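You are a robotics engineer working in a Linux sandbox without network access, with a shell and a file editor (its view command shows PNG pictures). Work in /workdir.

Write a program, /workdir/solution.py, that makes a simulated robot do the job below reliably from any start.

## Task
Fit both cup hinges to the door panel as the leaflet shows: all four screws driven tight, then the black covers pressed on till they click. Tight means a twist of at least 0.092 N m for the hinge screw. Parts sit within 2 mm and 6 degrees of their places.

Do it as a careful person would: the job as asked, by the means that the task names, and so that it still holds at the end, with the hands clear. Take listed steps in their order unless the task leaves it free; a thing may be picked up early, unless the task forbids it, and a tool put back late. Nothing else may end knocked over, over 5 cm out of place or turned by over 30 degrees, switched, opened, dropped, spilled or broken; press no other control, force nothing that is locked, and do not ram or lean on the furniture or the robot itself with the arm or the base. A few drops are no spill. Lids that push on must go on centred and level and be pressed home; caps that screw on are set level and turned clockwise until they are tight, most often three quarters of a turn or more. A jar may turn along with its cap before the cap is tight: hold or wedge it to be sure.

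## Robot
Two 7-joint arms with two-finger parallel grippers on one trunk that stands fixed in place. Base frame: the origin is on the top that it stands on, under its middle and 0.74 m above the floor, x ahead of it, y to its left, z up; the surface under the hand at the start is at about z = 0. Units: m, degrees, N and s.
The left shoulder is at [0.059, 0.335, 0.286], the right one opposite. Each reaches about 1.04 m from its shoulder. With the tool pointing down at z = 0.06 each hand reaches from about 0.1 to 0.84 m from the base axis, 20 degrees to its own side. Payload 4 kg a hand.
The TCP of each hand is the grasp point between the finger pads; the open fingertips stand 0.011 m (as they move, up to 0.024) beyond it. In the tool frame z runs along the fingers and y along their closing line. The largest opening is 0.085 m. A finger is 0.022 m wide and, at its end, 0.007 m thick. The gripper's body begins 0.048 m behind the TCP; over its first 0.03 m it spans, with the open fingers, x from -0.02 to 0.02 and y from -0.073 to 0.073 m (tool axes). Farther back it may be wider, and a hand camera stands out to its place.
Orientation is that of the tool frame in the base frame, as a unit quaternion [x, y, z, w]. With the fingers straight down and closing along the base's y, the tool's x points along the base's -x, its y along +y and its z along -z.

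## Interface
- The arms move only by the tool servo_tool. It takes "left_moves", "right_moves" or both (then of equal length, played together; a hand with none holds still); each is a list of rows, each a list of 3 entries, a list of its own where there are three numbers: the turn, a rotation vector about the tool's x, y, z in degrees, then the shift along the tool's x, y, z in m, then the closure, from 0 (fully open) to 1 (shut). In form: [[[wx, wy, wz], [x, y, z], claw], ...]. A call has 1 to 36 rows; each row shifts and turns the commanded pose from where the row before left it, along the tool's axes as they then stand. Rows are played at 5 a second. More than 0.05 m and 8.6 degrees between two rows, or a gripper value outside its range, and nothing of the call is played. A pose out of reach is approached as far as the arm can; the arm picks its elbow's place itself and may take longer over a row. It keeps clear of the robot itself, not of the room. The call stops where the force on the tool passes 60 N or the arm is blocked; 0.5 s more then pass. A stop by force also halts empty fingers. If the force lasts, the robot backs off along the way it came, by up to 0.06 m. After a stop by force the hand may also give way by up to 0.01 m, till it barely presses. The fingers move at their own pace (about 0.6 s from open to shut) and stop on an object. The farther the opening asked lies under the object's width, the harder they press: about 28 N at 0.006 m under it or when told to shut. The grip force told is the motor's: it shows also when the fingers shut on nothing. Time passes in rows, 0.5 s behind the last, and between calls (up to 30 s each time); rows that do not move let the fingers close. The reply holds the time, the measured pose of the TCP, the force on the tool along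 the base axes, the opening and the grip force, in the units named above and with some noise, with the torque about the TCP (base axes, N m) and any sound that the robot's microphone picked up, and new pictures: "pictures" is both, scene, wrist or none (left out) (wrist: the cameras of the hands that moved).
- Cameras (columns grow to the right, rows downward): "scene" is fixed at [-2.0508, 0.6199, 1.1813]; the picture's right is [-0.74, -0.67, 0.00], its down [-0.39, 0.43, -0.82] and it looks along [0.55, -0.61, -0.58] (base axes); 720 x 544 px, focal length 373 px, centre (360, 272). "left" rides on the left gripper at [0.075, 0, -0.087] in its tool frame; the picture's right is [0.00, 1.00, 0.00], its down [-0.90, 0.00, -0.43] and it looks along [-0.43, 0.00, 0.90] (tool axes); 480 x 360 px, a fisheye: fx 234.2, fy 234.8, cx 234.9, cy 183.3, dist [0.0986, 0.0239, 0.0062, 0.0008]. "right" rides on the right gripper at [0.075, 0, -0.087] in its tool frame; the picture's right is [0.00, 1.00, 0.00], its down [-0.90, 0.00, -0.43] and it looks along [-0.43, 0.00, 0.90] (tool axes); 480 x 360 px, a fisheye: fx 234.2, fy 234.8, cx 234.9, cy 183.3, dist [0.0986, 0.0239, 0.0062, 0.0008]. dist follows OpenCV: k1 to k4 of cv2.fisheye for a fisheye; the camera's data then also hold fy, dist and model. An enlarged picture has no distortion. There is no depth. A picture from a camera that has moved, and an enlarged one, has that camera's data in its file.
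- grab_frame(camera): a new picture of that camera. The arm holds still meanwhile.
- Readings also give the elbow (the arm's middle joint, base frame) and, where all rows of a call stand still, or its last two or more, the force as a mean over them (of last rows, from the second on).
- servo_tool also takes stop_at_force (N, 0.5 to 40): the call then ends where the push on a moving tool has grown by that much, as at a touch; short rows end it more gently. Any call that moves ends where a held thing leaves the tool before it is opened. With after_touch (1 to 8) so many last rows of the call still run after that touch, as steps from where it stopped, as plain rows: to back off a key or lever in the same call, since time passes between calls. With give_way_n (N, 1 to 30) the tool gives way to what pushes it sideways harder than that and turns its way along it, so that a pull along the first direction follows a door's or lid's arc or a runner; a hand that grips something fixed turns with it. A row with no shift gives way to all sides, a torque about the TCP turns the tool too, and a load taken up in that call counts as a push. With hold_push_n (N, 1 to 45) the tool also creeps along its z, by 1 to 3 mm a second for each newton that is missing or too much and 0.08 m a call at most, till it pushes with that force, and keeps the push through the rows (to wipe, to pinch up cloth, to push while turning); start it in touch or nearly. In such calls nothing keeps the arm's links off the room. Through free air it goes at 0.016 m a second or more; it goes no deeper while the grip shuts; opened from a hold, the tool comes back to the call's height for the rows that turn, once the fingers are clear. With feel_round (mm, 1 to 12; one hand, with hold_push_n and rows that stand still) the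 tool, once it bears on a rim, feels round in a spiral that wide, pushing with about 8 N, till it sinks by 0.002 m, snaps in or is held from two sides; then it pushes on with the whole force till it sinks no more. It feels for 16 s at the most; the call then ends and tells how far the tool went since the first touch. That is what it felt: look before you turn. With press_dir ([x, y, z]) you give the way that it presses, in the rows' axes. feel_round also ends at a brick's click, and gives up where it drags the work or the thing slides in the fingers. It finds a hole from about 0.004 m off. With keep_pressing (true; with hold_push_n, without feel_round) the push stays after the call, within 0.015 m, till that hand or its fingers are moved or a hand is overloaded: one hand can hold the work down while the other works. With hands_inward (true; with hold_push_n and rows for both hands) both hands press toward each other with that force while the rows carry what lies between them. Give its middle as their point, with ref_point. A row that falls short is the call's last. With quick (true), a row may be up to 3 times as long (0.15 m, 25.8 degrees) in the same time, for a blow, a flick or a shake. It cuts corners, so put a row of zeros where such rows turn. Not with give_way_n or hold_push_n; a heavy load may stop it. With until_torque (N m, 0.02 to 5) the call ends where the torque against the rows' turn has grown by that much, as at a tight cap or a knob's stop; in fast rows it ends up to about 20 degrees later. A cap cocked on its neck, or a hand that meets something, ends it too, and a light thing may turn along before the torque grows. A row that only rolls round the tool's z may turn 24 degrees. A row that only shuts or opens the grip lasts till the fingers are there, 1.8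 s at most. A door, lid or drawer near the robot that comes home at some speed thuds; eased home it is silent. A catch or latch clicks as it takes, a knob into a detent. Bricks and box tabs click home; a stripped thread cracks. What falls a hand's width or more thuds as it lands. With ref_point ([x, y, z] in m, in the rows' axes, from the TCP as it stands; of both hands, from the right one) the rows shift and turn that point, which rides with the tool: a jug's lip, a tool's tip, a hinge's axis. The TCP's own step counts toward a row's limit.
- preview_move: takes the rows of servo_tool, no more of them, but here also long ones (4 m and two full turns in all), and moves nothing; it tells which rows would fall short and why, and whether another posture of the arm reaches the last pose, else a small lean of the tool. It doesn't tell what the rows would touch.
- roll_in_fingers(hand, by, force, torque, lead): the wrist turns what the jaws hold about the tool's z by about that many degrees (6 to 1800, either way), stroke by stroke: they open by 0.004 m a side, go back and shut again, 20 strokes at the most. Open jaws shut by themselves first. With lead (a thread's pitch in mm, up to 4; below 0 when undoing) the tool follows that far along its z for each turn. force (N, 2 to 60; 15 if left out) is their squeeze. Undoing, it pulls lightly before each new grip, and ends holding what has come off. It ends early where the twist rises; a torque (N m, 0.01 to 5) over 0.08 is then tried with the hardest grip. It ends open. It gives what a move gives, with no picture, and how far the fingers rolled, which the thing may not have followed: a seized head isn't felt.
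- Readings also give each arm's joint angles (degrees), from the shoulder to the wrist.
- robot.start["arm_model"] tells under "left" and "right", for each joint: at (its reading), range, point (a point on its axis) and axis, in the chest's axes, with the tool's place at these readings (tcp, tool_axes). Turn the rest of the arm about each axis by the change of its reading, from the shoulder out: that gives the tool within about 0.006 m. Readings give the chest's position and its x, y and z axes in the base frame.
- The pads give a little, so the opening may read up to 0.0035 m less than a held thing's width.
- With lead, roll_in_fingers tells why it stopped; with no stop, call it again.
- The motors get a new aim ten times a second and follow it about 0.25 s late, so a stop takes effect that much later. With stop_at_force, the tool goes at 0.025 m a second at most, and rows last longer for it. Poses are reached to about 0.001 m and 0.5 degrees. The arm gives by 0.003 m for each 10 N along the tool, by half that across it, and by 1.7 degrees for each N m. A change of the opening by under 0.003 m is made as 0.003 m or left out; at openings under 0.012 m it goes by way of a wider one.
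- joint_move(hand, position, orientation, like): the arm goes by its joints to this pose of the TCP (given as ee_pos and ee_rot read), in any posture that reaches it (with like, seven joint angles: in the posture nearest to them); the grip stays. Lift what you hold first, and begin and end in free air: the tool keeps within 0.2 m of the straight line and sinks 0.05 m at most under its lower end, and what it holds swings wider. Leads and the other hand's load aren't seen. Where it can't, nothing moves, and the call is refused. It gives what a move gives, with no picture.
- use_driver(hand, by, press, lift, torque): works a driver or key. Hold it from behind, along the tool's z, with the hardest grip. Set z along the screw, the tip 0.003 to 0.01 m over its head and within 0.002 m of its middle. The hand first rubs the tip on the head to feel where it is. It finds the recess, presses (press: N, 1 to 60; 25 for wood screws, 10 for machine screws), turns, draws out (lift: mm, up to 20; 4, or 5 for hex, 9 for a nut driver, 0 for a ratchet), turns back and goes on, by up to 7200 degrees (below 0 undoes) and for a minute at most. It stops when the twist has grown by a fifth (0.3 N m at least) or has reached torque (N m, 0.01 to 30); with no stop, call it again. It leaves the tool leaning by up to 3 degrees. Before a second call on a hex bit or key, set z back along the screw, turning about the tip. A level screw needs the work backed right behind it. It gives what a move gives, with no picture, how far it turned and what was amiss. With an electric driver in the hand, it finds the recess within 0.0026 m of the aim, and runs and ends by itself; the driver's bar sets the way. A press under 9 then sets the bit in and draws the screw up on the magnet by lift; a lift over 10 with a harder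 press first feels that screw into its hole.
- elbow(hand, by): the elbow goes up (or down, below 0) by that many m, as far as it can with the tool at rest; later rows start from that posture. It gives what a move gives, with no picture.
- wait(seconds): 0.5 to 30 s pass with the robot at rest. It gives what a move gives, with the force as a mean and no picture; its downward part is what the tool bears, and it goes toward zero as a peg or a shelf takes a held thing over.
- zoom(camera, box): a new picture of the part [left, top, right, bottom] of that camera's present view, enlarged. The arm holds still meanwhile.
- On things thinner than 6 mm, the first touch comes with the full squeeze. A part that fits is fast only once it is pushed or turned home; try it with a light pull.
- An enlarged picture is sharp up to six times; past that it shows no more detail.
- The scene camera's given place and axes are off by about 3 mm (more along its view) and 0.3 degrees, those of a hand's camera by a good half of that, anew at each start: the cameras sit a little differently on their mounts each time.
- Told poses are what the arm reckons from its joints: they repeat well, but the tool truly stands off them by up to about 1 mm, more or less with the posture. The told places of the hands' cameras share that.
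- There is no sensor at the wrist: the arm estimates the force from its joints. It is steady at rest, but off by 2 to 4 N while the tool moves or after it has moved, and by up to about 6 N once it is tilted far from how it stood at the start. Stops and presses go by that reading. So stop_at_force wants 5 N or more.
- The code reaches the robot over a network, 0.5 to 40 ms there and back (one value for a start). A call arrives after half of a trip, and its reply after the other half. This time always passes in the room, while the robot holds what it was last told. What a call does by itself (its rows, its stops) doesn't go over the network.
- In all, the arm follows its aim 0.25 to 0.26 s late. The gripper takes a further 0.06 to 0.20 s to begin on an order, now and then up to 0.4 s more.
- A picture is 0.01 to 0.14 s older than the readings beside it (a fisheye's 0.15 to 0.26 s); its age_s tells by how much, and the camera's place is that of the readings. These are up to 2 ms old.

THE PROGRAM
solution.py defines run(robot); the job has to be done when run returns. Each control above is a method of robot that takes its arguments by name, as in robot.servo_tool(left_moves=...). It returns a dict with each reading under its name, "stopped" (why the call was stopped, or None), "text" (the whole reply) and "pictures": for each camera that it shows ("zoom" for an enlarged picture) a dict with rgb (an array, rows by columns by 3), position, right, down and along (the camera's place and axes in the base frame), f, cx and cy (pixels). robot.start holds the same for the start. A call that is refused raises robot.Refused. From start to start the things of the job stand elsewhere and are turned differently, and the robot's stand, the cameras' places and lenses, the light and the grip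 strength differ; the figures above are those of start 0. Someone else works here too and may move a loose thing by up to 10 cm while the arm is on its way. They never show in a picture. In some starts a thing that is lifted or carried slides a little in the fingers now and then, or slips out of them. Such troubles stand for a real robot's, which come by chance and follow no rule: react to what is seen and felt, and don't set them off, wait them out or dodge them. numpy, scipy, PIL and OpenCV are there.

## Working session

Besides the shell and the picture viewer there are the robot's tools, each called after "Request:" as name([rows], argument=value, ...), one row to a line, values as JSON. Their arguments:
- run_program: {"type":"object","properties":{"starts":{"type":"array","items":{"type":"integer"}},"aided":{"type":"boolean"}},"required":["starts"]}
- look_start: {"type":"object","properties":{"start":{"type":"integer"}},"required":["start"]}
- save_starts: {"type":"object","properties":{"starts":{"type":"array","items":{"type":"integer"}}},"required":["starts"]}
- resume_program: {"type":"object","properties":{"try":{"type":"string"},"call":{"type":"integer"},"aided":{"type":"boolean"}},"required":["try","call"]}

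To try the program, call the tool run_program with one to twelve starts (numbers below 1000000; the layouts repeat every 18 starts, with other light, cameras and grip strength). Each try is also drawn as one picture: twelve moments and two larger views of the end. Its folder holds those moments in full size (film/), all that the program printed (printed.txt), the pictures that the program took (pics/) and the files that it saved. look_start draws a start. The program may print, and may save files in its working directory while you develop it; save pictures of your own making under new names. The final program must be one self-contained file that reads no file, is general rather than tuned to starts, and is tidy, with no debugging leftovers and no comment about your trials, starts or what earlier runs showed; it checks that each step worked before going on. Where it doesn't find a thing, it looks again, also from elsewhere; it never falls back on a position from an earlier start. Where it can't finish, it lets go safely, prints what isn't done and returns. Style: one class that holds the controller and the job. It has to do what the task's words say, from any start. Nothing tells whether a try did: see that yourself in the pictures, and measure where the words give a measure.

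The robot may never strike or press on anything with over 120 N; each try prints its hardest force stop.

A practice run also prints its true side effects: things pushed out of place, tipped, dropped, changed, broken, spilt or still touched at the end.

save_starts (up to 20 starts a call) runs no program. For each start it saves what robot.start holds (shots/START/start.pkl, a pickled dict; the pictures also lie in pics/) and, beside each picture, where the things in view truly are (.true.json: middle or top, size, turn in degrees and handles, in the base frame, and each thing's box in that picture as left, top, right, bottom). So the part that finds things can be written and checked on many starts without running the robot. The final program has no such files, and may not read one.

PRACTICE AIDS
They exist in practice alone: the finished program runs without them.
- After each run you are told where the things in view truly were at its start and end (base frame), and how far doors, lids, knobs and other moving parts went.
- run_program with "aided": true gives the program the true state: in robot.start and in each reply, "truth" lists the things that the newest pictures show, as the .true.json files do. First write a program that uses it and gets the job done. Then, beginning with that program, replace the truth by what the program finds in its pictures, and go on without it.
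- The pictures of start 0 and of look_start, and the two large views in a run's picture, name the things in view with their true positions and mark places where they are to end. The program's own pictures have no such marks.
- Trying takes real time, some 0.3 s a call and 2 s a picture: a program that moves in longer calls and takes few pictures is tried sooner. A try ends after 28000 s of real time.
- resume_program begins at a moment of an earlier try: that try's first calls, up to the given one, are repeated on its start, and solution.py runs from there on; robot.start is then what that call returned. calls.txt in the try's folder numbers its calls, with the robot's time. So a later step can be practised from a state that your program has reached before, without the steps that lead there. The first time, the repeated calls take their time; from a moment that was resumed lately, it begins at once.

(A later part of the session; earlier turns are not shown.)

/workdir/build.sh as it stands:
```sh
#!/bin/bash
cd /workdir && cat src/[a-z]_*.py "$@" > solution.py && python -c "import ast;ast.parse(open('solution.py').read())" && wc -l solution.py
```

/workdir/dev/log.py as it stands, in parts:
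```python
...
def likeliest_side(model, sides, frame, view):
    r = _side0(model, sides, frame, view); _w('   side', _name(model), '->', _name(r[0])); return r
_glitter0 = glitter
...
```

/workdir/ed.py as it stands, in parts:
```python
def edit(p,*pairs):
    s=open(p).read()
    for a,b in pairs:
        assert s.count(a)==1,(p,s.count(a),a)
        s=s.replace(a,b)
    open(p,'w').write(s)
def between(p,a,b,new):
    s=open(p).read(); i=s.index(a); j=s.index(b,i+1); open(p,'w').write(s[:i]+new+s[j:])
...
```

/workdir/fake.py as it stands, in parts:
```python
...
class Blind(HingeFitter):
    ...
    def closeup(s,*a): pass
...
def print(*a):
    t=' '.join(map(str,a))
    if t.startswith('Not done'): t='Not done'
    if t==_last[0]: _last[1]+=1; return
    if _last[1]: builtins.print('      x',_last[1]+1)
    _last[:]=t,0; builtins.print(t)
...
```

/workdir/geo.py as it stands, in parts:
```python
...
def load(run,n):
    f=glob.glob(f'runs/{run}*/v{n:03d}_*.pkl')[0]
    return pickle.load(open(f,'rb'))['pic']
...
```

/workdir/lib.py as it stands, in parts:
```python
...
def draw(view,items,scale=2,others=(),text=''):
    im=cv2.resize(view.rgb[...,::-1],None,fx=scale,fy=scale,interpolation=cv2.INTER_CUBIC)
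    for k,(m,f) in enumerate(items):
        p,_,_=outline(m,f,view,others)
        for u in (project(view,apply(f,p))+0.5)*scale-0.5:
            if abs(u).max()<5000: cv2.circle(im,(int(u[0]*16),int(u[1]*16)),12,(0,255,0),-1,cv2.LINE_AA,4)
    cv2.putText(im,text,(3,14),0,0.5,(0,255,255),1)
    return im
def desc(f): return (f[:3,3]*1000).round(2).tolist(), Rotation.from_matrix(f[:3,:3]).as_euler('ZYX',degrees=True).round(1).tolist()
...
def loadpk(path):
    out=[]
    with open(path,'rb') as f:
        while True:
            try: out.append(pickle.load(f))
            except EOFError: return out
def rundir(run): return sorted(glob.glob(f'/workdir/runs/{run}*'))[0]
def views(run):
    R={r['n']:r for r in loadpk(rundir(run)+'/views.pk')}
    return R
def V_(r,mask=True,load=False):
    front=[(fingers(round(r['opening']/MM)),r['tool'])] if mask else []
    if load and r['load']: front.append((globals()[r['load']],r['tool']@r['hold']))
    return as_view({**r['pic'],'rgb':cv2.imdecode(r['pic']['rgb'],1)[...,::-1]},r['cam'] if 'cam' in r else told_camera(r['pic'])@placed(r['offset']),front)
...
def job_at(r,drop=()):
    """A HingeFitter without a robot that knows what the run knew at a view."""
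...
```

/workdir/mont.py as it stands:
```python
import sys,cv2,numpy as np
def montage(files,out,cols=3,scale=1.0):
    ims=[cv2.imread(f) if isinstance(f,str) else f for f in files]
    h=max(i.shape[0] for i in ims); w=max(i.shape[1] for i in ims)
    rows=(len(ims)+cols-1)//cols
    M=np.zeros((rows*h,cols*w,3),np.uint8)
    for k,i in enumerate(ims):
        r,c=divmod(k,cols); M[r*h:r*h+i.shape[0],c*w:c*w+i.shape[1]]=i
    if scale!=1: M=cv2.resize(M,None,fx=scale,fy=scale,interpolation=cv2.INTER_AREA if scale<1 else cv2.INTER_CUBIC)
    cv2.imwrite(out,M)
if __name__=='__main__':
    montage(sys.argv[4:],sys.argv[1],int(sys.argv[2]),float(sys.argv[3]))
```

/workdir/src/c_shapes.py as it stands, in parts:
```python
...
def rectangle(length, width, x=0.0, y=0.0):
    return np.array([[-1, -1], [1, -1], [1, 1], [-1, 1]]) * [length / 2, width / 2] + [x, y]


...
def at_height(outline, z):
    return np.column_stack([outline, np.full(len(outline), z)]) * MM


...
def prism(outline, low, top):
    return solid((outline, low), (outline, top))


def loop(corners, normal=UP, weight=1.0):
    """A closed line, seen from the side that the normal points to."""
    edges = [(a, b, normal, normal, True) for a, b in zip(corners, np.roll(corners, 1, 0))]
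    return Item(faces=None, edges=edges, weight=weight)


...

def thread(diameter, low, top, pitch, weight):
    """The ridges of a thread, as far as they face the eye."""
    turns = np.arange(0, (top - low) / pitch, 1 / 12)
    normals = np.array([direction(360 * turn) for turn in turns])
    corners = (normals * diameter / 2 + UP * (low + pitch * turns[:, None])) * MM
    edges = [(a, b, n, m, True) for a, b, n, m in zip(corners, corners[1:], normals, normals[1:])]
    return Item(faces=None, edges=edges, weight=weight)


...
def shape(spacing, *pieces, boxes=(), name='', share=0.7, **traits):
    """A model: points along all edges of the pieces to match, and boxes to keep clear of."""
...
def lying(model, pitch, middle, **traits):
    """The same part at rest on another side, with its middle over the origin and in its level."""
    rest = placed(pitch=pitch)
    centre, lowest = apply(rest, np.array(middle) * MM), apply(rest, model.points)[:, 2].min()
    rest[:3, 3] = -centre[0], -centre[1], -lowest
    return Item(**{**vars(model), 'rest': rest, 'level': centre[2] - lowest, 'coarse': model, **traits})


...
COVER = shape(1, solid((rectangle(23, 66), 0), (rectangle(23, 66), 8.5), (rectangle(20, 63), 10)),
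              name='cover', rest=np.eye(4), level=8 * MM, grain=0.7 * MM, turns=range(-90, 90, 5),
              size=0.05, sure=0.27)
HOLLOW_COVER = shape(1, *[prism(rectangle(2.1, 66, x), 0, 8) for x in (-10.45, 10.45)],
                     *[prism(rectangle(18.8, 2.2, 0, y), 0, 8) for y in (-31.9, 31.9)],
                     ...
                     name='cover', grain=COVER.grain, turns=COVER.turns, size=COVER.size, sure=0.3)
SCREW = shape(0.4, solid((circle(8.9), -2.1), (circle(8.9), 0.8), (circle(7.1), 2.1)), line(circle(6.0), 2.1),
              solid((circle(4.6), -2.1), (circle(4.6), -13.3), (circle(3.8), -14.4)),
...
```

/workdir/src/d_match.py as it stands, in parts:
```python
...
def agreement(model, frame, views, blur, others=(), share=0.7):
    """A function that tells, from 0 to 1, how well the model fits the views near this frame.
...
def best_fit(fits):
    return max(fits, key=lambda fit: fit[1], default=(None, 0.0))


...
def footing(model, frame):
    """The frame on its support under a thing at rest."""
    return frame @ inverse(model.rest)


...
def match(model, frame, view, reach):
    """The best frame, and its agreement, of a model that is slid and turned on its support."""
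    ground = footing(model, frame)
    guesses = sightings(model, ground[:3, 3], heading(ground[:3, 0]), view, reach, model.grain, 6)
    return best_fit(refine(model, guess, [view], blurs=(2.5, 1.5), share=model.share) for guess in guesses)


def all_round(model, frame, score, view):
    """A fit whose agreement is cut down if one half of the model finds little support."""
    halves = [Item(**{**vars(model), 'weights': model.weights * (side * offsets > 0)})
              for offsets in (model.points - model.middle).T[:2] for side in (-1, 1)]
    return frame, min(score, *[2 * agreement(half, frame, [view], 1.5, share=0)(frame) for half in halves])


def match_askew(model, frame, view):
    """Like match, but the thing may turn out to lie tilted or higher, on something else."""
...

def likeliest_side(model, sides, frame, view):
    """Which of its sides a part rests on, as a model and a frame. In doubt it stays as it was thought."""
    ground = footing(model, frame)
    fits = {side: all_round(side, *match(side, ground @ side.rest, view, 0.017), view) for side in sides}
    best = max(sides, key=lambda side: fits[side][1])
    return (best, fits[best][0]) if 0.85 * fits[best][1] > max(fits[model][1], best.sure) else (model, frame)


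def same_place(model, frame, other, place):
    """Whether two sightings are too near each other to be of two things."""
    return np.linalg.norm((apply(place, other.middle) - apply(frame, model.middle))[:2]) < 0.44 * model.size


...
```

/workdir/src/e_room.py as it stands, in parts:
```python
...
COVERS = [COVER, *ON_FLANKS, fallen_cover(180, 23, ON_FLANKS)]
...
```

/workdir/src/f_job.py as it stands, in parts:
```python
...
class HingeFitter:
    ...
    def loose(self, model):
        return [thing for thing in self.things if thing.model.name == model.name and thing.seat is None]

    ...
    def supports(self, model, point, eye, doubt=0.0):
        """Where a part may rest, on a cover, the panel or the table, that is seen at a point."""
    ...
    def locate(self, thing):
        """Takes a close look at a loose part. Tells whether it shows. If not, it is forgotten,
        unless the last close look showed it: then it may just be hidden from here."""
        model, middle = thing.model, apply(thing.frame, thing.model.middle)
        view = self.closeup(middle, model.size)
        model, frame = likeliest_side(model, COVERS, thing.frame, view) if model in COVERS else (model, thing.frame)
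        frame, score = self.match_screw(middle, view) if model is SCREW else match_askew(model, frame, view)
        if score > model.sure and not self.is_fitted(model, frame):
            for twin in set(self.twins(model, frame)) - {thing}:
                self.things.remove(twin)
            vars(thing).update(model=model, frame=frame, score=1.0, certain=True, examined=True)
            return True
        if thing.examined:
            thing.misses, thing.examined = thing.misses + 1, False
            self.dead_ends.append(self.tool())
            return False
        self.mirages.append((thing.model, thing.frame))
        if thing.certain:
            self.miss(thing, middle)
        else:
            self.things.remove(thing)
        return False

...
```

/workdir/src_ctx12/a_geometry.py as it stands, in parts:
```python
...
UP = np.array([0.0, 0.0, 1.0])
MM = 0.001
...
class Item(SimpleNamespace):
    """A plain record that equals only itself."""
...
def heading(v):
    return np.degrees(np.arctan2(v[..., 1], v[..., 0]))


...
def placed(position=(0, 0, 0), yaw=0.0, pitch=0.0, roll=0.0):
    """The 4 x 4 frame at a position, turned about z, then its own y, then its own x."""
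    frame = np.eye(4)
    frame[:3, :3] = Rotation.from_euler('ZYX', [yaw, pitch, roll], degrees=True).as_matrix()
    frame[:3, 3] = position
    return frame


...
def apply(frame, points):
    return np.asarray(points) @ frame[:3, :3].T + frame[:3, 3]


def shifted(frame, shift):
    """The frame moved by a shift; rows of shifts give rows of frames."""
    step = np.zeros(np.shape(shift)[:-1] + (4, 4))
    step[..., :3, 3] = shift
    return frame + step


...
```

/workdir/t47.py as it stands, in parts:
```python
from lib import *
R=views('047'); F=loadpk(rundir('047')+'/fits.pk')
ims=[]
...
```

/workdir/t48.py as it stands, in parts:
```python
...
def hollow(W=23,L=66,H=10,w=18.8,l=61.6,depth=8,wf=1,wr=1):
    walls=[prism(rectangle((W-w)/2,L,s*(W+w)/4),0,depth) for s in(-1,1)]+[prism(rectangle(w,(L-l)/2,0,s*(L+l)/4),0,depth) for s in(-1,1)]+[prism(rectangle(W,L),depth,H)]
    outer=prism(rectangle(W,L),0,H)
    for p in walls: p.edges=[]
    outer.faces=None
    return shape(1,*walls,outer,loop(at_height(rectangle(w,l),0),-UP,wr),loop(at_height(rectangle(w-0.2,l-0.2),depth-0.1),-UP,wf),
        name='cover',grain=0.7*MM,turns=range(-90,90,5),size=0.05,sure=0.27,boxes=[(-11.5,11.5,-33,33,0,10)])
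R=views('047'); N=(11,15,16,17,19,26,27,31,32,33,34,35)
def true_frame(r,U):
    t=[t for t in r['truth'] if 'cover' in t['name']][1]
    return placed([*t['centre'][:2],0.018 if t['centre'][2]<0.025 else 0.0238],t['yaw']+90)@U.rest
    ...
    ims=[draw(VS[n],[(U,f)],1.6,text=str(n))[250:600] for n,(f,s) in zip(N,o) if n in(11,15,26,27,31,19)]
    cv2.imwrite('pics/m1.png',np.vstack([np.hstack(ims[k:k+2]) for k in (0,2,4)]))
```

```bash
cd /workdir && cat > t49.py <<'EOF'
from t48 import *
from multiprocessing import Pool
S=pickle.load(open('coverviews.pk','rb'))
H=hollow(22.7,66.5,9.6,18.1,61.8,8.5,1.001,1.002); U=lying(H,180,(0,0,4.8),level=0.0096); SD=[lying(H,p,(0,0,4.8),level=0.02) for p in(90,-90)]
FL=Item(**{**vars(H),'weights':1.0*(H.weights==1.001)}); RIM=Item(**{**vars(H),'weights':1.0*(H.weights==1.002)})
def test(v,g):
    res=[]
    for m in (COVER,U,*SD):
        fits=[all_round(m,*match(m,shifted(g,UP*z)@m.rest,v,0.017),v) for z in (0,0.006)]
        res.append(best_fit(fits)+(fits[0][1],))
    f=res[1][0]
    return np.round([r[1] for r in res]+[agreement(x,f,[v],1.5,share=0)(f) for x in (FL,RIM)]+[r[2] for r in res],2)
def one(k):
    run,r,f=S[k]; g=f['frame'].copy(); g=placed([*g[:2,3],0.018 if g[2,3]>0.009 else 0],heading(g[:3,0]))
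    return run[5:],r['n'],round(f['score'],2),test(V_(r),g)
if __name__=='__main__':
    print('C U F+ F- floor rim | flat C U F F')
    for n in (11,15,16,17,18,19,26,27,31,32,33,34,35,36):
        g=footing(U,true_frame(R[n],U)); g[2,3]=0.018; print(n,test(V_(R[n]),g))
    with Pool(2) as p: O=p.map(one,range(len(S)))
    pickle.dump(O,open('t49.pk','wb'))
    O=[o for o in O if o[2]>0.27]; print(len(O))
    for key,name in ((lambda o:o[3][1]/o[3][0],'U/C'),(lambda o:o[3][1],'U'),(lambda o:o[3][4],'floor'),(lambda o:max(o[3][2:4])/o[3][0],'side/C')):
        print(name,np.percentile([key(o) for o in O],[50,90,99]).round(2))
        for o in sorted(O,key=key)[::-1][:5]: print('  ',*o)
EOF
time python t49.py
```

```text
C U F+ F- floor rim | flat C U F F
11 [0.41 0.59 0.32 0.42 0.29 0.68 0.41 0.59 0.32 0.42]
15 [0.45 0.55 0.2  0.39 0.34 0.52 0.45 0.37 0.2  0.39]
16 [0.36 0.6  0.35 0.28 0.33 0.72 0.32 0.38 0.33 0.28]
17 [0.39 0.6  0.32 0.47 0.32 0.64 0.33 0.39 0.3  0.47]
18 [0.25 0.47 0.17 0.24 0.34 0.57 0.24 0.25 0.06 0.24]
19 [0.45 0.6  0.31 0.51 0.12 0.63 0.45 0.44 0.26 0.51]
26 [0.58 0.68 0.46 0.26 0.38 0.75 0.58 0.68 0.46 0.26]
27 [0.54 0.68 0.03 0.26 0.36 0.73 0.54 0.68 0.03 0.24]
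31 [0.39 0.55 0.32 0.48 0.27 0.54 0.36 0.39 0.32 0.48]
32 [0.43 0.56 0.25 0.34 0.26 0.58 0.39 0.36 0.24 0.32]
33 [0.37 0.55 0.29 0.44 0.2  0.68 0.35 0.28 0.29 0.44]
34 [0.4  0.5  0.21 0.31 0.18 0.66 0.34 0.33 0.21 0.31]
35 [0.43 0.44 0.31 0.34 0.55 0.32 0.4  0.44 0.3  0.34]
36 [0.29 0.34 0.27 0.28 0.21 0.26 0.28 0.34 0.24 0.28]
211
U/C [0.58 0.68 0.77]
   tart151 136 0.64 [0.49 0.48 0.26 0.34 0.1  0.45 0.49 0.48 0.26 0.32]
   tart108 133 0.35 [0.11 0.09 0.   0.03 0.08 0.34 0.09 0.09 0.   0.03]
   tart76 116 0.5 [0.53 0.41 0.33 0.19 0.02 0.17 0.53 0.41 0.33 0.19]
   tart147 119 0.74 [0.61 0.47 0.5  0.28 0.01 0.41 0.61 0.47 0.5  0.28]
   tart154 119 0.67 [ 0.57  0.43  0.31  0.08 -0.01  0.34  0.57  0.43  0.09  0.06]
U [0.34 0.42 0.46]
   tart151 136 0.64 [0.49 0.48 0.26 0.34 0.1  0.45 0.49 0.48 0.26 0.32]
   tart147 119 0.74 [0.61 0.47 0.5  0.28 0.01 0.41 0.61 0.47 0.5  0.28]
   tart121 118 0.74 [ 0.65  0.46  0.39  0.43 -0.    0.44  0.65  0.46  0.39  0.43]
   tart111 171 0.62 [ 0.62  0.46  0.4   0.22 -0.    0.37  0.62  0.46  0.4   0.22]
   tart142 155 0.74 [ 0.69  0.45  0.31  0.41 -0.    0.46  0.69  0.45  0.3   0.41]
floor [0.   0.1  0.62]
   tart133 141 0.69 [0.62 0.26 0.32 0.33 0.68 0.02 0.62 0.26 0.32 0.32]
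   tart84 153 0.6 [0.6  0.26 0.26 0.39 0.64 0.01 0.6  0.26 0.22 0.39]
   tart127 119 0.62 [0.51 0.25 0.37 0.44 0.62 0.01 0.51 0.25 0.37 0.44]
   tart97 153 0.61 [0.61 0.26 0.05 0.3  0.61 0.02 0.61 0.26 0.05 0.26]
   tart101 114 0.64 [0.63 0.25 0.31 0.42 0.61 0.01 0.63 0.25 0.3  0.42]
side/C [0.62 0.75 0.92]
   tart108 132 0.32 [ 0.12  0.07  0.12  0.22 -0.03  0.36  0.12  0.06  0.12  0.22]
   tart97 182 0.55 [0.55 0.37 0.53 0.44 0.09 0.38 0.55 0.34 0.53 0.44]
   tart151 135 0.59 [0.41 0.23 0.35 0.38 0.01 0.02 0.41 0.23 0.35 0.  ]
   tart127 119 0.62 [0.51 0.25 0.37 0.44 0.62 0.01 0.51 0.25 0.37 0.44]
   tart133 83 0.67 [0.47 0.27 0.4  0.4  0.16 0.42 0.47 0.27 0.39 0.4 ]
real	4m5.662s
user	7m24.001s
sys	0m4.678s
```

```bash
cd /workdir && python - <<'EOF'
from ed import *
between('src/c_shapes.py',"HOLLOW_COVER = shape(","SCREW = shape(0.4",
'''HOLLOW_COVER = shape(1, *hollow(22.7, 66.5, 9.6, 18.1, 61.8, 8.5), boxes=[(-11.5, 11.5, -33, 33, 0, 10)],
                     name='cover', grain=COVER.grain, turns=COVER.turns, size=COVER.size, sure=0.3)
''')
edit('src/c_shapes.py',('''def thread(diameter''','''def hollow(length, width, height, inner_length, inner_width, depth):
    """The pieces of a box that is open below. Its walls only hide things, as their seams don't show."""
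    walls = [prism(rectangle((length - inner_length) / 2, width, side * (length + inner_length) / 4), 0, depth)
             for side in (-1, 1)]
    walls += [prism(rectangle(length, (width - inner_width) / 2, 0, side * (width + inner_width) / 4), 0, depth)
              for side in (-1, 1)]
    walls += [prism(rectangle(length, width), depth, height)]
    return [Item(faces=None, edges=prism(rectangle(length, width), 0, height).edges, weight=1.0),
            *[loop(at_height(rectangle(inner_length - 0.2, inner_width - 0.2), z), -UP) for z in (0, depth - 0.1)],
            *[Item(faces=wall.faces, corners=wall.corners, edges=[]) for wall in walls]]


def thread(diameter'''))
between('src/d_match.py',"def likeliest_side(","def same_place(",
'''def likeliest_side(model, sides, frame, foot, view):
    """Which of its sides a part rests on, at a foot or on the screw heads over it: a model and a frame.
    In doubt it stays as it was thought."""
    fits = {side: best_fit(all_round(side, *match(side, placed(foot + UP * z) @ side.rest, view, 0.017), view)
                           for z in (0, 6 * MM)) for side in sides}
    best = max(sides, key=lambda side: fits[side][1] * (1 if side is model else 0.9 * (fits[side][1] > side.sure)))
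    return best, frame if best is model is sides[0] else fits[best][0]


''')
edit(J,('''        view = self.closeup(middle, model.size)
        model, frame = likeliest_side(model, COVERS, thing.frame, view) if model in COVERS else (model, thing.frame)
''','''        view, frame = self.closeup(middle, model.size), thing.frame
        if model in COVERS:
            model, frame = likeliest_side(model, COVERS, frame, self.supports(model, middle, view.frame[:3, 3])[0], view)
'''))
EOF
sed -n '/^HOLLOW/,+4p' src/c_shapes.py; grep -n "likeliest_side" -r dev fake.py; awk 'length>120' src/*.py; cat ed.py; cat dev/resume.py | head -60
```

```text
HOLLOW_COVER = shape(1, *hollow(22.7, 66.5, 9.6, 18.1, 61.8, 8.5), boxes=[(-11.5, 11.5, -33, 33, 0, 10)],
                     name='cover', grain=COVER.grain, turns=COVER.turns, size=COVER.size, sure=0.3)
SCREW = shape(0.4, solid((circle(8.9), -2.1), (circle(8.9), 0.8), (circle(7.1), 2.1)), line(circle(6.0), 2.1),
              solid((circle(4.6), -2.1), (circle(4.6), -13.3), (circle(3.8), -14.4)),
              thread(4.8, -13.3, -3.1, 0.5, 0.25), facets(8.95, -2.1, 0.8, 0.5),
dev/log.py:74:_side0 = likeliest_side
dev/log.py:75:def likeliest_side(model, sides, frame, view):
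            model, frame = likeliest_side(model, COVERS, frame, self.supports(model, middle, view.frame[:3, 3])[0], view)
def edit(p,*pairs):
    s=open(p).read()
    for a,b in pairs:
        assert s.count(a)==1,(p,s.count(a),a)
        s=s.replace(a,b)
    open(p,'w').write(s)
def between(p,a,b,new):
    s=open(p).read(); i=s.index(a); j=s.index(b,i+1); open(p,'w').write(s[:i]+new+s[j:])
J='/workdir/src/f_job.py'


_THINGS=[('STAND', [[1.0, 0.0, 0.0, 0.0], [0.0, 1.0, 0.0, 0.0], [0.0, 0.0, 1.0, 0.0], [0.0, 0.0, 0.0, 1.0]], None), ('WALL', [[1.0, 0.0, 0.0, 0.6992324977364202], [0.0, 1.0, 0.0, 0.0], [0.0, 0.0, 1.0, 0.0], [0.0, 0.0, 0.0, 1.0]], None), ('UNSEEN', [[1.0, 0.0, 0.0, 0.0], [0.0, 1.0, 0.0, -0.4688311845605977], [0.0, 0.0, 1.0, 0.0], [0.0, 0.0, 0.0, 1.0]], None), ('PANEL', [[0.999997537018217, -0.0022194498193093635, 0.0, 0.355693020526512], [0.00221944981930936, 0.9999975370182166, 0.0, 0.06388086516145901], [0.0, 0.0, 1.0, -2.93617561266904e-05], [0.0, 0.0, 0.0, 1.0]], None), ('LEAFLET', [[0.8069603121438018, 0.0, 0.5906056676199254, 0.5092324977364201], [0.0, 1.0, 0.0, 0.12516881543940234], [-0.5906056676199254, 0.0, 0.8069603121438018, 0.0], [0.0, 0.0, 0.0, 1.0]], None), ('RACK', [[1.0, 0.0, 0.0, 0.3852324977364201], [0.0, 1.0, 0.0, -0.36883118456059766], [0.0, 0.0, 1.0, 0.0], [0.0, 0.0, 0.0, 1.0]], None), ('SCREW_BLOCK', [[1.0, 0.0, 0.0, 0.19323249773642007], [0.0, 1.0, 0.0, 0.06516881543940233], [0.0, 0.0, 1.0, 0.0], [0.0, 0.0, 0.0, 1.0]], None), ('DRIVER', [[0.9999958235561841, -0.0028901332476733333, 0.0, 0.42877660331309453], [0.0028901332476733346, 0.9999958235561841, 0.0, 0.28289563294823694], [0.0, 0.0, 1.0, 0.006], [0.0, 0.0, 0.0, 1.0]], None), ('BLOCK', [[0.9999958235561841, -0.0028901332476733333, 0.0, 0.42877660331309453], [0.0028901332476733346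, 0.9999958235561841, 0.0, 0.28289563294823694], [0.0, 0.0, 1.0, 0.0], [0.0, 0.0, 0.0, 1.0]], None), ('HAND_TOOLS', [[1.0, 0.0, 0.0, 0.4290959162216798], [0.0, 1.0, 0.0, 0.28223811008853295], [0.0, 0.0, 1.0, 0.0], [0.0, 0.0, 0.0, 1.0]], None), ('HINGE', [[0.9999092926458588, -0.013468722302382241, 0.0, 0.4333814828800651], [0.013468722302382233, 0.9999092926458584, 0.0, -0.02094691812409294], [0.0, 0.0, 0.9999999999999999, 0.00647063824387331], [0.0, 0.0, 0.0, 1.0]], [[0.999936723040766, -0.011249440630275958, 0.0, 0.0775], [0.011249440630275958, 0.999936723040766, 0.0, -0.085], [0.0, 0.0, 0.9999999999999999, 0.006500000000000001], [0.0, 0.0, 0.0, 1.0]]), ('HINGE', [[0.9999988247116521, -0.001533158607310637, 0.0, 0.43300417641078254], [0.001533158607310634, 0.9999988247116517, 0.0, 0.1490526631690039], [0.0, 0.0, 0.9999999999999999, 0.00647063824387331], [0.0, 0.0, 0.0, 1.0]], [[0.9999997645013571, 0.0006862923796469348, 0.0, 0.0775], [-0.0006862923796469348, 0.9999997645013571, 0.0, 0.085], [0.0, 0.0, 0.9999999999999999, 0.006500000000000001], [0.0, 0.0, 0.0, 1.0]]), ('COVER', [[0.9999092926458588, -0.013468722302382241, 0.0, 0.42388234459992946], [0.013468722302382233, 0.9999092926458584, 0.0, -0.02107487098596557], [0.0, 0.0, 0.9999999999999999, 0.01797063824387331], [0.0, 0.0, 0.0, 1.0]], [[0.999936723040766, -0.011249440630275958, 0.0, 0.06800060113111273], [0.011249440630275958, 0.999936723040766, 0.0, -0.08510686968598763], [0.0, 0.0, 0.9999999999999999, 0.018000000000000002], [0.0, 0.0, 0.0, 1.0]]), ('COVER', [[0.9466350088781006, 0.3223075549321777, 0.0, 0.09687473970995142], [-0.3223075549321777, 0.9466350088781006, 0.0, -0.10883003963753159], [0.0, 0.0, 1.0, 6.938893903907228e-18], [0.0, 0.0, 0.0, 1.0]], None), ('SCREW', [[0.9999988247116521, -0.001533158607310637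, 0.0, 0.42346969150735736], [0.001533158607310634, 0.9999988247116517, 0.0, 0.1715380717182466], [0.0, 0.0, 0.9999999999999999, 0.02167063824387331], [0.0, 0.0, 0.0, 1.0]], [[0.9999997645013571, 0.0006862923796469348, 0.0, 0.06801544381577916], [-0.0006862923796469348, 0.9999997645013571, 0.0, 0.10750651447888718], [0.0, 0.0, 0.9999999999999999, 0.0217], [0.0, 0.0, 0.0, 1.0]]), ('SCREW', [[0.9999092926458588, -0.013468722302382241, 0.0, 0.42418539085173307], [0.013468722302382233, 0.9999092926458584, 0.0, -0.043572830070497365], [0.0, 0.0, 0.9999999999999999, 0.02167063824387331], [0.0, 0.0, 0.0, 1.0]], [[0.999936723040766, -0.011249440630275958, 0.0, 0.06825371354529393], [0.011249440630275958, 0.999936723040766, 0.0, -0.10760544595440485], [0.0, 0.0, 0.9999999999999999, 0.0217], [0.0, 0.0, 0.0, 1.0]]), ('SCREW', [[0.9999988247116521, -0.001533158607310637, 0.0, 0.42353868364468633], [0.001533158607310634, 0.9999988247116517, 0.0, 0.12653812460622227], [0.0, 0.0, 0.9999999999999999, 0.02167063824387331], [0.0, 0.0, 0.0, 1.0]], [[0.9999997645013571, 0.0006862923796469348, 0.0, 0.06798456065869506], [-0.0006862923796469348, 0.9999997645013571, 0.0, 0.06250652507632612], [0.0, 0.0, 0.9999999999999999, 0.0217], [0.0, 0.0, 0.0, 1.0]]), ('SCREW', [[0.9999092926458588, -0.013468722302382241, 0.0, 0.42357929834812585], [0.013468722302382233, 0.9999092926458584, 0.0, 0.0014230880985662553], [0.0, 0.0, 0.9999999999999999, 0.02167063824387331], [0.0, 0.0, 0.0, 1.0]], [[0.999936723040766, -0.011249440630275958, 0.0, 0.06774748871693151], [0.011249440630275958, 0.999936723040766, 0.0, -0.06260829341757039], [0.0, 0.0, 0.9999999999999999, 0.0217], [0.0, 0.0, 0.0, 1.0]])]
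_MOUNT={'right': [[0.0015999988000011415, -0.9014979970020027, -0.4327009345990653, 0.07480741885139708], [0.9999988000012003, 0.0019029979970019118, -3.459906540097513e-05, -0.00046030016694229015], [0.0008999999999999998, -0.43270000000000003, 0.9015, -0.08707732783840082], [0.0, 0.0, 0.0, 1.0]], 'left': [[0.0016999999999999802, -0.9022999999999998, -0.43119999999999997, 0.07581903930225459], [1.0000000000000004, 0.001900000000000007, -1.7010591262848078e-17, -0.0003586597477867326], [0.000700000000000001, -0.4312, 0.9023, -0.08708382456700726], [0.0, 0.0, 0.0, 1.0]]}
_init0=HingeFitter.__init__
def _init(self,robot):
    start=dict(robot.start)
    start.setdefault('arm_model',{'left': {'at': [7.67, 22.8, -33.31, 81.61, 12.51, 79.25, 138.77], 'range': [[-175.0, 175.0], [-126.0, 126.0], [-175.0, 175.0], [2.0, 145.0], [-175.0, 175.0], [-117.0, 117.0], [-175.0, 175.0]], 'point': [[0.06, 0.33, -0.1283], [0.0607, 0.3353, 0.0], [0.1424, 0.3308, 0.194], [0.2193, 0.315, 0.3893], [0.3694, 0.1752, 0.3519], [0.4475, 0.1065, 0.3322], [0.4475, 0.1063, 0.1647]], 'axis': [[0.0, 0.0, -1.0], [0.1334, 0.9911, 0.0], [0.3841, -0.0517, 0.9219], [0.6132, 0.7607, -0.2128], [0.7389, -0.6476, -0.186], [0.6591, 0.752, 0.0], [0.0004, -0.0004, -1.0]], 'slides': [False, False, False, False, False, False, False], 'tcp': [0.4475, 0.1062, 0.0227], 'tool_axes': [[-1.0, 0.0001, -0.0004], [0.0001, 1.0, -0.0004], [0.0004, -0.0004, -1.0]]}, 'right': {'at': [-39.07, 41.62, -69.84, 86.59, 39.34, 79.38, 146.65], 'range': [[-175.0, 175.0], [-126.0, 126.0], [-175.0, 175.0], [2.0, 145.0], [-175.0, 175.0], [-117.0, 117.0], [-175.0, 175.0]], 'point': [[0.06, -0.33, -0.1283], [0.0566, -0.3342, 0.0], [0.1611, -0.4272, 0.1573], [0.2675, -0.5108, 0.3186], [0.4365, -0.3936, 0.2842], [0.5234, -0.3362, 0.2647], [0.5233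, -0.336, 0.0972]], 'axis': [[0.0, 0.0, 1.0], [0.6303, 0.7763, 0.0], [-0.5156, 0.4187, -0.7476], [-0.3275, 0.7099, 0.6235], [-0.821, -0.5404, 0.1841], [-0.5497, 0.8353, 0.0005], [0.0001, -0.0006, 1.0]], 'slides': [False, False, False, False, False, False, False], 'tcp': [0.5233, -0.3359, -0.0448], 'tool_axes': [[-1.0, 0.0001, 0.0001], [0.0001, 1.0, 0.0006], [-0.0001, 0.0006, -1.0]]}})
    start['pictures']={h:robot.grab_frame(camera=h)['pictures'][h] for h in HANDS}
    class P:
        def __getattr__(s,k): return start if k=='start' else getattr(robot,k)
    _init0(self,P())
    self.mount={k:np.array(v) for k,v in _MOUNT.items()}; self.hand='left'; self.awake=True; self.things=[]
    for h in HANDS: self.claw[h]=float(np.clip(1-self.reading('opening',h)/0.085,0,1))
    for m,f,s in _THINGS:
        t=self.add(globals()[m],np.array(f),0.3); t.seat=None if s is None else np.array(s)
        if m in('STAND','WALL','UNSEEN','PANEL','DRIVER','BLOCK'): setattr(self,m.lower(),t)
        if s is not None:
            cup=self.cups[int(t.seat[1,3]>0)]
            if m=='HINGE': cup.hinge=t; cup.seat=turned(cup.seat,heading(t.seat[:3,0]))
            if m=='COVER': cup.cover=t
            if m=='SCREW':
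                hole=min(self.holes,key=lambda h:abs(self.flange(h.cup,h.y)[1,3]-t.seat[1,3])); hole.screw=t; hole.tight=hole.driven=t.seat[2,3]<0.024
    _J[0]=self
    self.move_panel(placed((0.353,0.064,0))); self.hand='right'; self.grip(0.085); self.calibrate(); self.grip(0.0156); self.hand='left'; self.grip(0.085); self.calibrate(); self.miss(self.loose(COVER)[0],np.array([0.32,-0.02])); self.setbacks=1; self.late=lambda: self.state['time']>1600
HingeFitter.__init__=_init
```

```bash
cd /workdir && python - <<'EOF'
from ed import *
edit(J,('''            model, frame = likeliest_side(model, COVERS, frame, self.supports(model, middle, view.frame[:3, 3])[0], view)
''','''            foot = self.supports(model, middle, view.frame[:3, 3])[0]
            model, frame = likeliest_side(model, COVERS, frame, foot, view)
'''))
EOF
sed -n 74,80p dev/log.py; sed -i 's/def likeliest_side(model, sides, frame, view):/def likeliest_side(model, sides, frame, foot, view):/; s/_side0(model, sides, frame, view)/_side0(model, sides, frame, foot, view)/' dev/log.py; sed -n 74,80p dev/log.py
sed -i "s/self.state\['time'\]>1600/self.state['time']>1750/" dev/resume.py
cat > t50.py <<'EOF'
from t48 import *
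F=loadpk(rundir('047')+'/fits.pk')
for n in (11,15,16,17,18,19,26,27,31,32,33,34,35,36):
    r=R[n]; v=V_(r); g=[f for f in F if f['n']==n and f['model']=='COVER'][0]['guess']; j=job_at(r)
    t=time.time(); foot=j.supports(COVER,apply(g,COVER.middle),v.frame[:3,3])[0]
    m,f=likeliest_side(COVER,COVERS,g,foot,v); f2,s=match_askew(m,f,v)
    print(n,COVERS.index(m),desc(f2),round(s,2),[(t['centre'],t['yaw']) for t in r['truth'] if 'cover' in t['name']][1],round(time.time()-t,1))
EOF
python t50.py; ./build.sh dev/log.py dev/resume.py
```

```text
_side0 = likeliest_side
def likeliest_side(model, sides, frame, view):
    r = _side0(model, sides, frame, view); _w('   side', _name(model), '->', _name(r[0])); return r
_glitter0 = glitter
def glitter(*a):
    r = _glitter0(*a); _w('   glitter %.3f' % r); return r
_run0 = run
_side0 = likeliest_side
def likeliest_side(model, sides, frame, foot, view):
    r = _side0(model, sides, frame, foot, view); _w('   side', _name(model), '->', _name(r[0])); return r
_glitter0 = glitter
def glitter(*a):
    r = _glitter0(*a); _w('   glitter %.3f' % r); return r
_run0 = run
11 3 ([324.53, -16.91, 27.6], [172.8, 0.0, 180.0]) 0.6 ([0.323, -0.017, 0.023], -97.0) 2.5
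15 3 ([420.58, 147.79, 33.56], [-179.3, 0.0, -180.0]) 0.56 ([0.42, 0.147, 0.029], -89.0) 2.5
16 3 ([419.32, 147.21, 33.56], [-179.4, 0.0, 180.0]) 0.59 ([0.42, 0.147, 0.029], -89.0) 2.3
17 3 ([421.28, 147.12, 33.56], [-179.2, 0.0, -180.0]) 0.62 ([0.42, 0.147, 0.029], -89.0) 2.9
18 3 ([419.43, 147.05, 33.56], [-179.4, 0.0, -180.0]) 0.5 ([0.42, 0.147, 0.029], -89.0) 2.6
19 3 ([421.13, 146.88, 33.56], [-179.4, 0.0, -180.0]) 0.59 ([0.42, 0.147, 0.029], -89.0) 2.9
26 3 ([282.55, 162.32, 27.56], [149.4, 0.0, 180.0]) 0.76 ([0.283, 0.162, 0.023], -120.0) 2.5
27 3 ([345.66, 152.69, 27.56], [179.7, 0.0, 180.0]) 0.74 ([0.346, 0.153, 0.023], -90.0) 2.4
31 3 ([424.65, 161.09, 33.62], [-179.7, 0.0, -180.0]) 0.6 ([0.424, 0.161, 0.029], -90.0) 2.3
32 3 ([424.77, 160.85, 33.62], [-179.9, 0.0, -180.0]) 0.56 ([0.424, 0.161, 0.029], -90.0) 2.6
33 3 ([426.28, 161.45, 33.62], [179.3, 0.0, 180.0]) 0.54 ([0.425, 0.162, 0.029], -90.0) 2.5
34 3 ([429.77, 163.38, 33.62], [173.6, 0.0, 180.0]) 0.49 ([0.428, 0.163, 0.029], -95.0) 2.6
35 0 ([427.07, 164.6, 25.43], [-11.2, 20.7, 11.0]) 0.38 ([0.433, 0.164, 0.029], -106.0) 2.3
36 3 ([433.9, 163.99, 32.08], [163.7, -4.7, 174.4]) 0.43 ([0.433, 0.164, 0.029], -106.0) 3.1
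2020 solution.py
```

Request:
resume_program(try="045_start161", call=661, aided=true)

```text
start 161: the program ran to its end; ended at 1348 s after 131 calls; force stops 0; side effects: none; picture: runs/048_start161/film.png
truly, at the start (base frame, m): laminated door panel middle [0.355, 0.065, 0.009], turned -90.0 degrees; cup hinge middle [0.344, -0.209, 0.038], turned -94.0 degrees; cup hinge middle [0.409, -0.146, 0.038], turned 61.0 degrees; hinge screw middle [0.142, 0.149, 0.003], turned -104.0 degrees; hinge screw middle [0.218, -0.085, 0.003], turned -170.0 degrees; hinge screw middle [0.232, 0.191, 0.003], turned -26.0 degrees; hinge screw middle [0.171, -0.096, 0.003], turned 145.0 degrees; hinge cover middle [0.289, -0.15, 0.005], turned -1.0 degrees; hinge cover middle [0.096, -0.109, 0.005], turned -109.0 degrees; electric cross screwdriver middle [0.43, 0.282, 0.159], turned 0.0 degrees; way bar (green end pushed in: it drives in; red: o middle [0.43, 0.277, 0.108], slid to 0.005 (shut -0.005, open 0.005); door hinges leaflet middle [0.606, 0.122, 0.133], turned -91.0 degrees; electric cross screwdriver shaft middle [0.43, 0.283, 0.055], turned to -0.0 degrees (shut 0.0, open 360.0); tool block middle [0.43, 0.283, 0.035], turned 0.0 degrees; plywood drawer bottom middle [0.472, -0.37, 0.084], turned -90.0 degrees; short divider middle [0.367, -0.37, 0.032], turned -90.0 degrees
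truly, at the end (base frame, m): laminated door panel middle [0.354, 0.065, 0.009], turned -90.0 degrees; cup hinge middle [0.432, 0.15, 0.044], turned -89.0 degrees; cup hinge middle [0.432, -0.02, 0.044], turned -90.0 degrees; hinge screw middle [0.422, 0.127, 0.015], turned 161.0 degrees; hinge screw middle [0.422, 0.172, 0.015], turned -172.0 degrees; hinge cover middle [0.422, -0.02, 0.023], turned -90.0 degrees; hinge cover middle [0.423, 0.15, 0.023], turned -90.0 degrees; oak drawer front middle [0.239, -0.615, 0.031], turned -90.0 degrees; left drawer side middle [0.381, -0.78, 0.031], turned -92.0 degrees; short divider middle [0.295, -0.37, 0.032], turned -90.0 degrees; short divider middle [0.331, -0.37, 0.032], turned -90.0 degrees; short divider middle [0.367, -0.37, 0.032], turned -90.0 degrees; plywood drawer bottom middle [0.472, -0.37, 0.084], turned -90.0 degrees; electric cross screwdriver middle [0.43, 0.281, 0.159], turned 0.0 degrees; long divider middle [0.403, -0.37, 0.032], turned -90.0 degrees; cross screwdriver middle [0.35, 0.363, 0.015], turned 0.0 degrees
truly, parts that move: way bar (green end pushed in: it drives in; red: o slides from -5 (shut) to 5 (open) mm: 5 at the start, 5 to 5 on the way, 5 at the end; electric cross screwdriver shaft turns from 0 (shut) to 360 (open) degrees: -0 at the start, -0 to -0 on the way, -0 at the end
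solution.py:603: UserWarning: Gimbal lock detected. Setting third angle to zero since it is not possible to uniquely determine all angles.
  fits = {side: best_fit(all_round(side, *match(side, placed(foot + UP * z) @ side.rest, view, 0.017), view)
solution.py:1381: UserWarning: Gimbal lock detected. Setting third angle to zero since it is not possible to uniquely determine all angles.
  frame, score = self.match_screw(middle, view) if model is SCREW else match_askew(model, frame, view)
solution.py:1592: UserWarning: Gimbal lock detected. Setting third angle to zero since it is not possible to uniquely determine all angles.
  if self.take(option) and option is not direct:
sim 1348.0 real 202 calls [129, 19]
```

```bash
cd /workdir; grep -E "side |TROUBLE|set_down|shut to|FALSE|match_askew|heard: [a-z]" runs/048_start161/log.txt | cut -c1-170; grep -E "view [0-9]+ " runs/048_start161/log.txt | awk '{print $4}' | tr '\n' ' '; python - <<'EOF'
from lib import *
for n,r in views('048').items():
    if r['ctx'][-1] in('locate','locate_load'): print(n,r['ctx'][-1],[ (t['centre'],t['yaw'],t['tilt']) for t in r['truth'] if 'cover' in t['name']][1:])
EOF
```

```text
1134.6 c17      side COVER -> COVER3
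1134.6 c17      fit v11 match_askew COVER3 (324.0 -16.9 27.6|172.9 0.0 -180.0) 0.61 from (324.0 -16.9 27.6|172.9 0.0 180.0)
1134.6 c17   !! FALSE from take
1167.6 c28      side COVER3 -> COVER3
1167.6 c28      fit v12 match_askew COVER3 (325.3 -16.8 27.6|172.5 0.0 180.0) 0.45 from (325.3 -16.8 27.6|172.5 0.0 -180.0)
1176.9 c32      shut to 0.066 (315.8 -15.6 40.1|-8 -35)
1178.8 c33   >>> set_down r
1204.0 c46      side COVER2 -> COVER2
1204.0 c46      fit v13 match_askew COVER2 (304.6 149.4 25.7|-54.9 -86.8 25.7) 0.77 from (299.5 150.1 35.4|-30.0 -90.0 0.0)
1212.8 c50      shut to 0.066 (300.3 152.1 36.8|-29 3)
1214.8 c51   >>> set_down r
1240.2 c65      side COVER2 -> COVER1
1240.2 c65      fit v14 match_askew COVER1 (341.5 60.7 29.4|59.7 90.0 0.0) 0.82 from (341.5 60.7 29.4|59.7 90.0 0.0)
1240.2 c65   !! FALSE from take
1240.2 c67      side COVER1 -> COVER1
1240.2 c67      fit v15 match_askew COVER1 (341.5 60.8 29.4|59.6 90.0 0.0) 0.83 from (342.1 60.5 29.4|59.6 90.0 0.0)
1257.8 c71      shut to 0.066 (352.1 78.4 41.7|-121 -35)
1259.7 c72   >>> set_down r
1283.4 c86      side COVER -> COVER
1283.4 c86      fit v16 match_askew COVER (298.7 154.1 18.0|149.7 0.0 0.0) 0.73 from (298.0 154.0 18.0|150.0 0.0 0.0)
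1292.8 c90      shut to 0.066 (298.8 154.3 37.5|-30 0)
1326.9 c119     * servo_tool stop:  heard: snap turned None (422.7 149.2 37.4|0 -1) F [-0.4, -3.3, 18.1] T [-0.55, 0.72, 0.23] open 0.066
11 12 13 14 15 16 17 18 19 11 locate [([0.323, -0.017, 0.023], -97.0, 180)]
12 locate [([0.323, -0.017, 0.023], -97.0, 180)]
13 locate [([0.299, 0.153, 0.029], -120.0, 90)]
14 locate [([0.344, 0.065, 0.029], 150.0, 90)]
15 locate [([0.344, 0.065, 0.029], 150.0, 90)]
16 locate [([0.298, 0.154, 0.023], -120.0, 0)]
17 locate_load [([0.409, 0.15, 0.098], -90.0, 0)]
```

View /workdir/runs/048_start161/film.png

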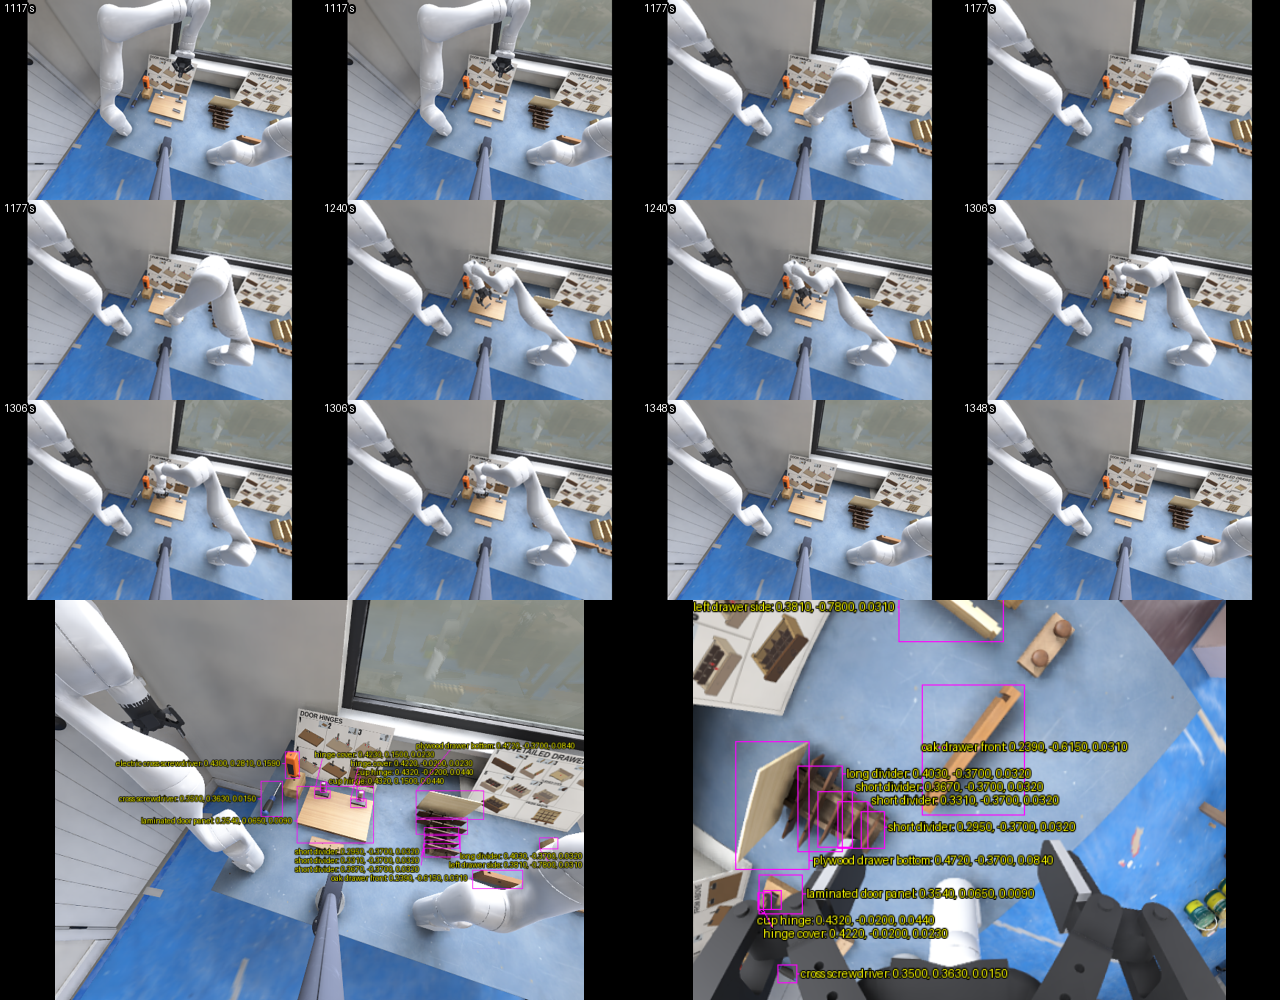

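```bash
cd /workdir && python - <<'EOF'
from ed import *
between('src/d_match.py',"    fits = {side: best_fit(all_round","    best = max(sides",
'''    grounds = [placed(foot + UP * z, heading(footing(model, frame)[:3, 0])) for z in (0, 6 * MM)]
    fits = {side: best_fit(all_round(side, *match(side, ground @ side.rest, view, 0.017), view) for ground in grounds)
            for side in sides}
''')
EOF
cat > t51.py <<'EOF'
from lib import *
import warnings; warnings.simplefilter('ignore')
R=views('048'); ims=[]
for n in (12,13,14,16):
    r=R[n]; v=V_(r); j=job_at(r); th=j.loose(COVER)[0]; foot=j.supports(th.model,apply(th.frame,th.model.middle),v.frame[:3,3])[0]
    g=heading(footing(th.model,th.frame)[:3,0])
    print(n,COVERS.index(th.model),round(g),[[round(all_round(s,*match(s,placed(foot+UP*z,g)@s.rest,v,0.017),v)[1],2) for z in (0,.006)] for s in COVERS])
    m,f=likeliest_side(th.model,COVERS,th.frame,foot,v); f2,s=match_askew(m,f,v); print('  ',COVERS.index(m),desc(footing(m,f2)),round(s,2))
    ims.append(draw(v,[(m,f2)],1.3,text=str(n))[120:520])
cv2.imwrite('pics/m1.png',np.vstack([np.hstack(ims[:2]),np.hstack(ims[2:])]))
EOF
python t51.py
```

```text
12 3 -7 [[np.float64(0.46), np.float64(0.33)], [np.float64(0.21), np.float64(0.2)], [np.float64(0.32), np.float64(0.07)], [np.float64(0.37), np.float64(0.25)]]
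   0 ([323.83, -15.76, 18.0], [-7.6, 0.0, 0.0]) 0.49
13 2 -30 [[np.float64(0.29), np.float64(0.21)], [np.float64(0.28), np.float64(0.26)], [np.float64(0.37), np.float64(0.46)], [np.float64(0.26), np.float64(0.24)]]
   2 ([299.84, 152.26, 14.58], [-29.3, 2.9, 1.1]) 0.77
14 2 -120 [[np.float64(0.23), np.float64(-0.01)], [np.float64(0.14), np.float64(0.32)], [np.float64(0.5), np.float64(0.42)], [np.float64(0.19), np.float64(0.07)]]
   2 ([344.03, 65.02, 18.0], [-120.4, 0.0, 0.0]) 0.82
16 0 150 [[np.float64(0.67), np.float64(0.31)], [np.float64(0.41), np.float64(0.3)], [np.float64(0.37), np.float64(0.34)], [np.float64(0.41), np.float64(0.26)]]
   0 ([298.65, 154.06, 18.0], [149.7, 0.0, 0.0]) 0.72
```

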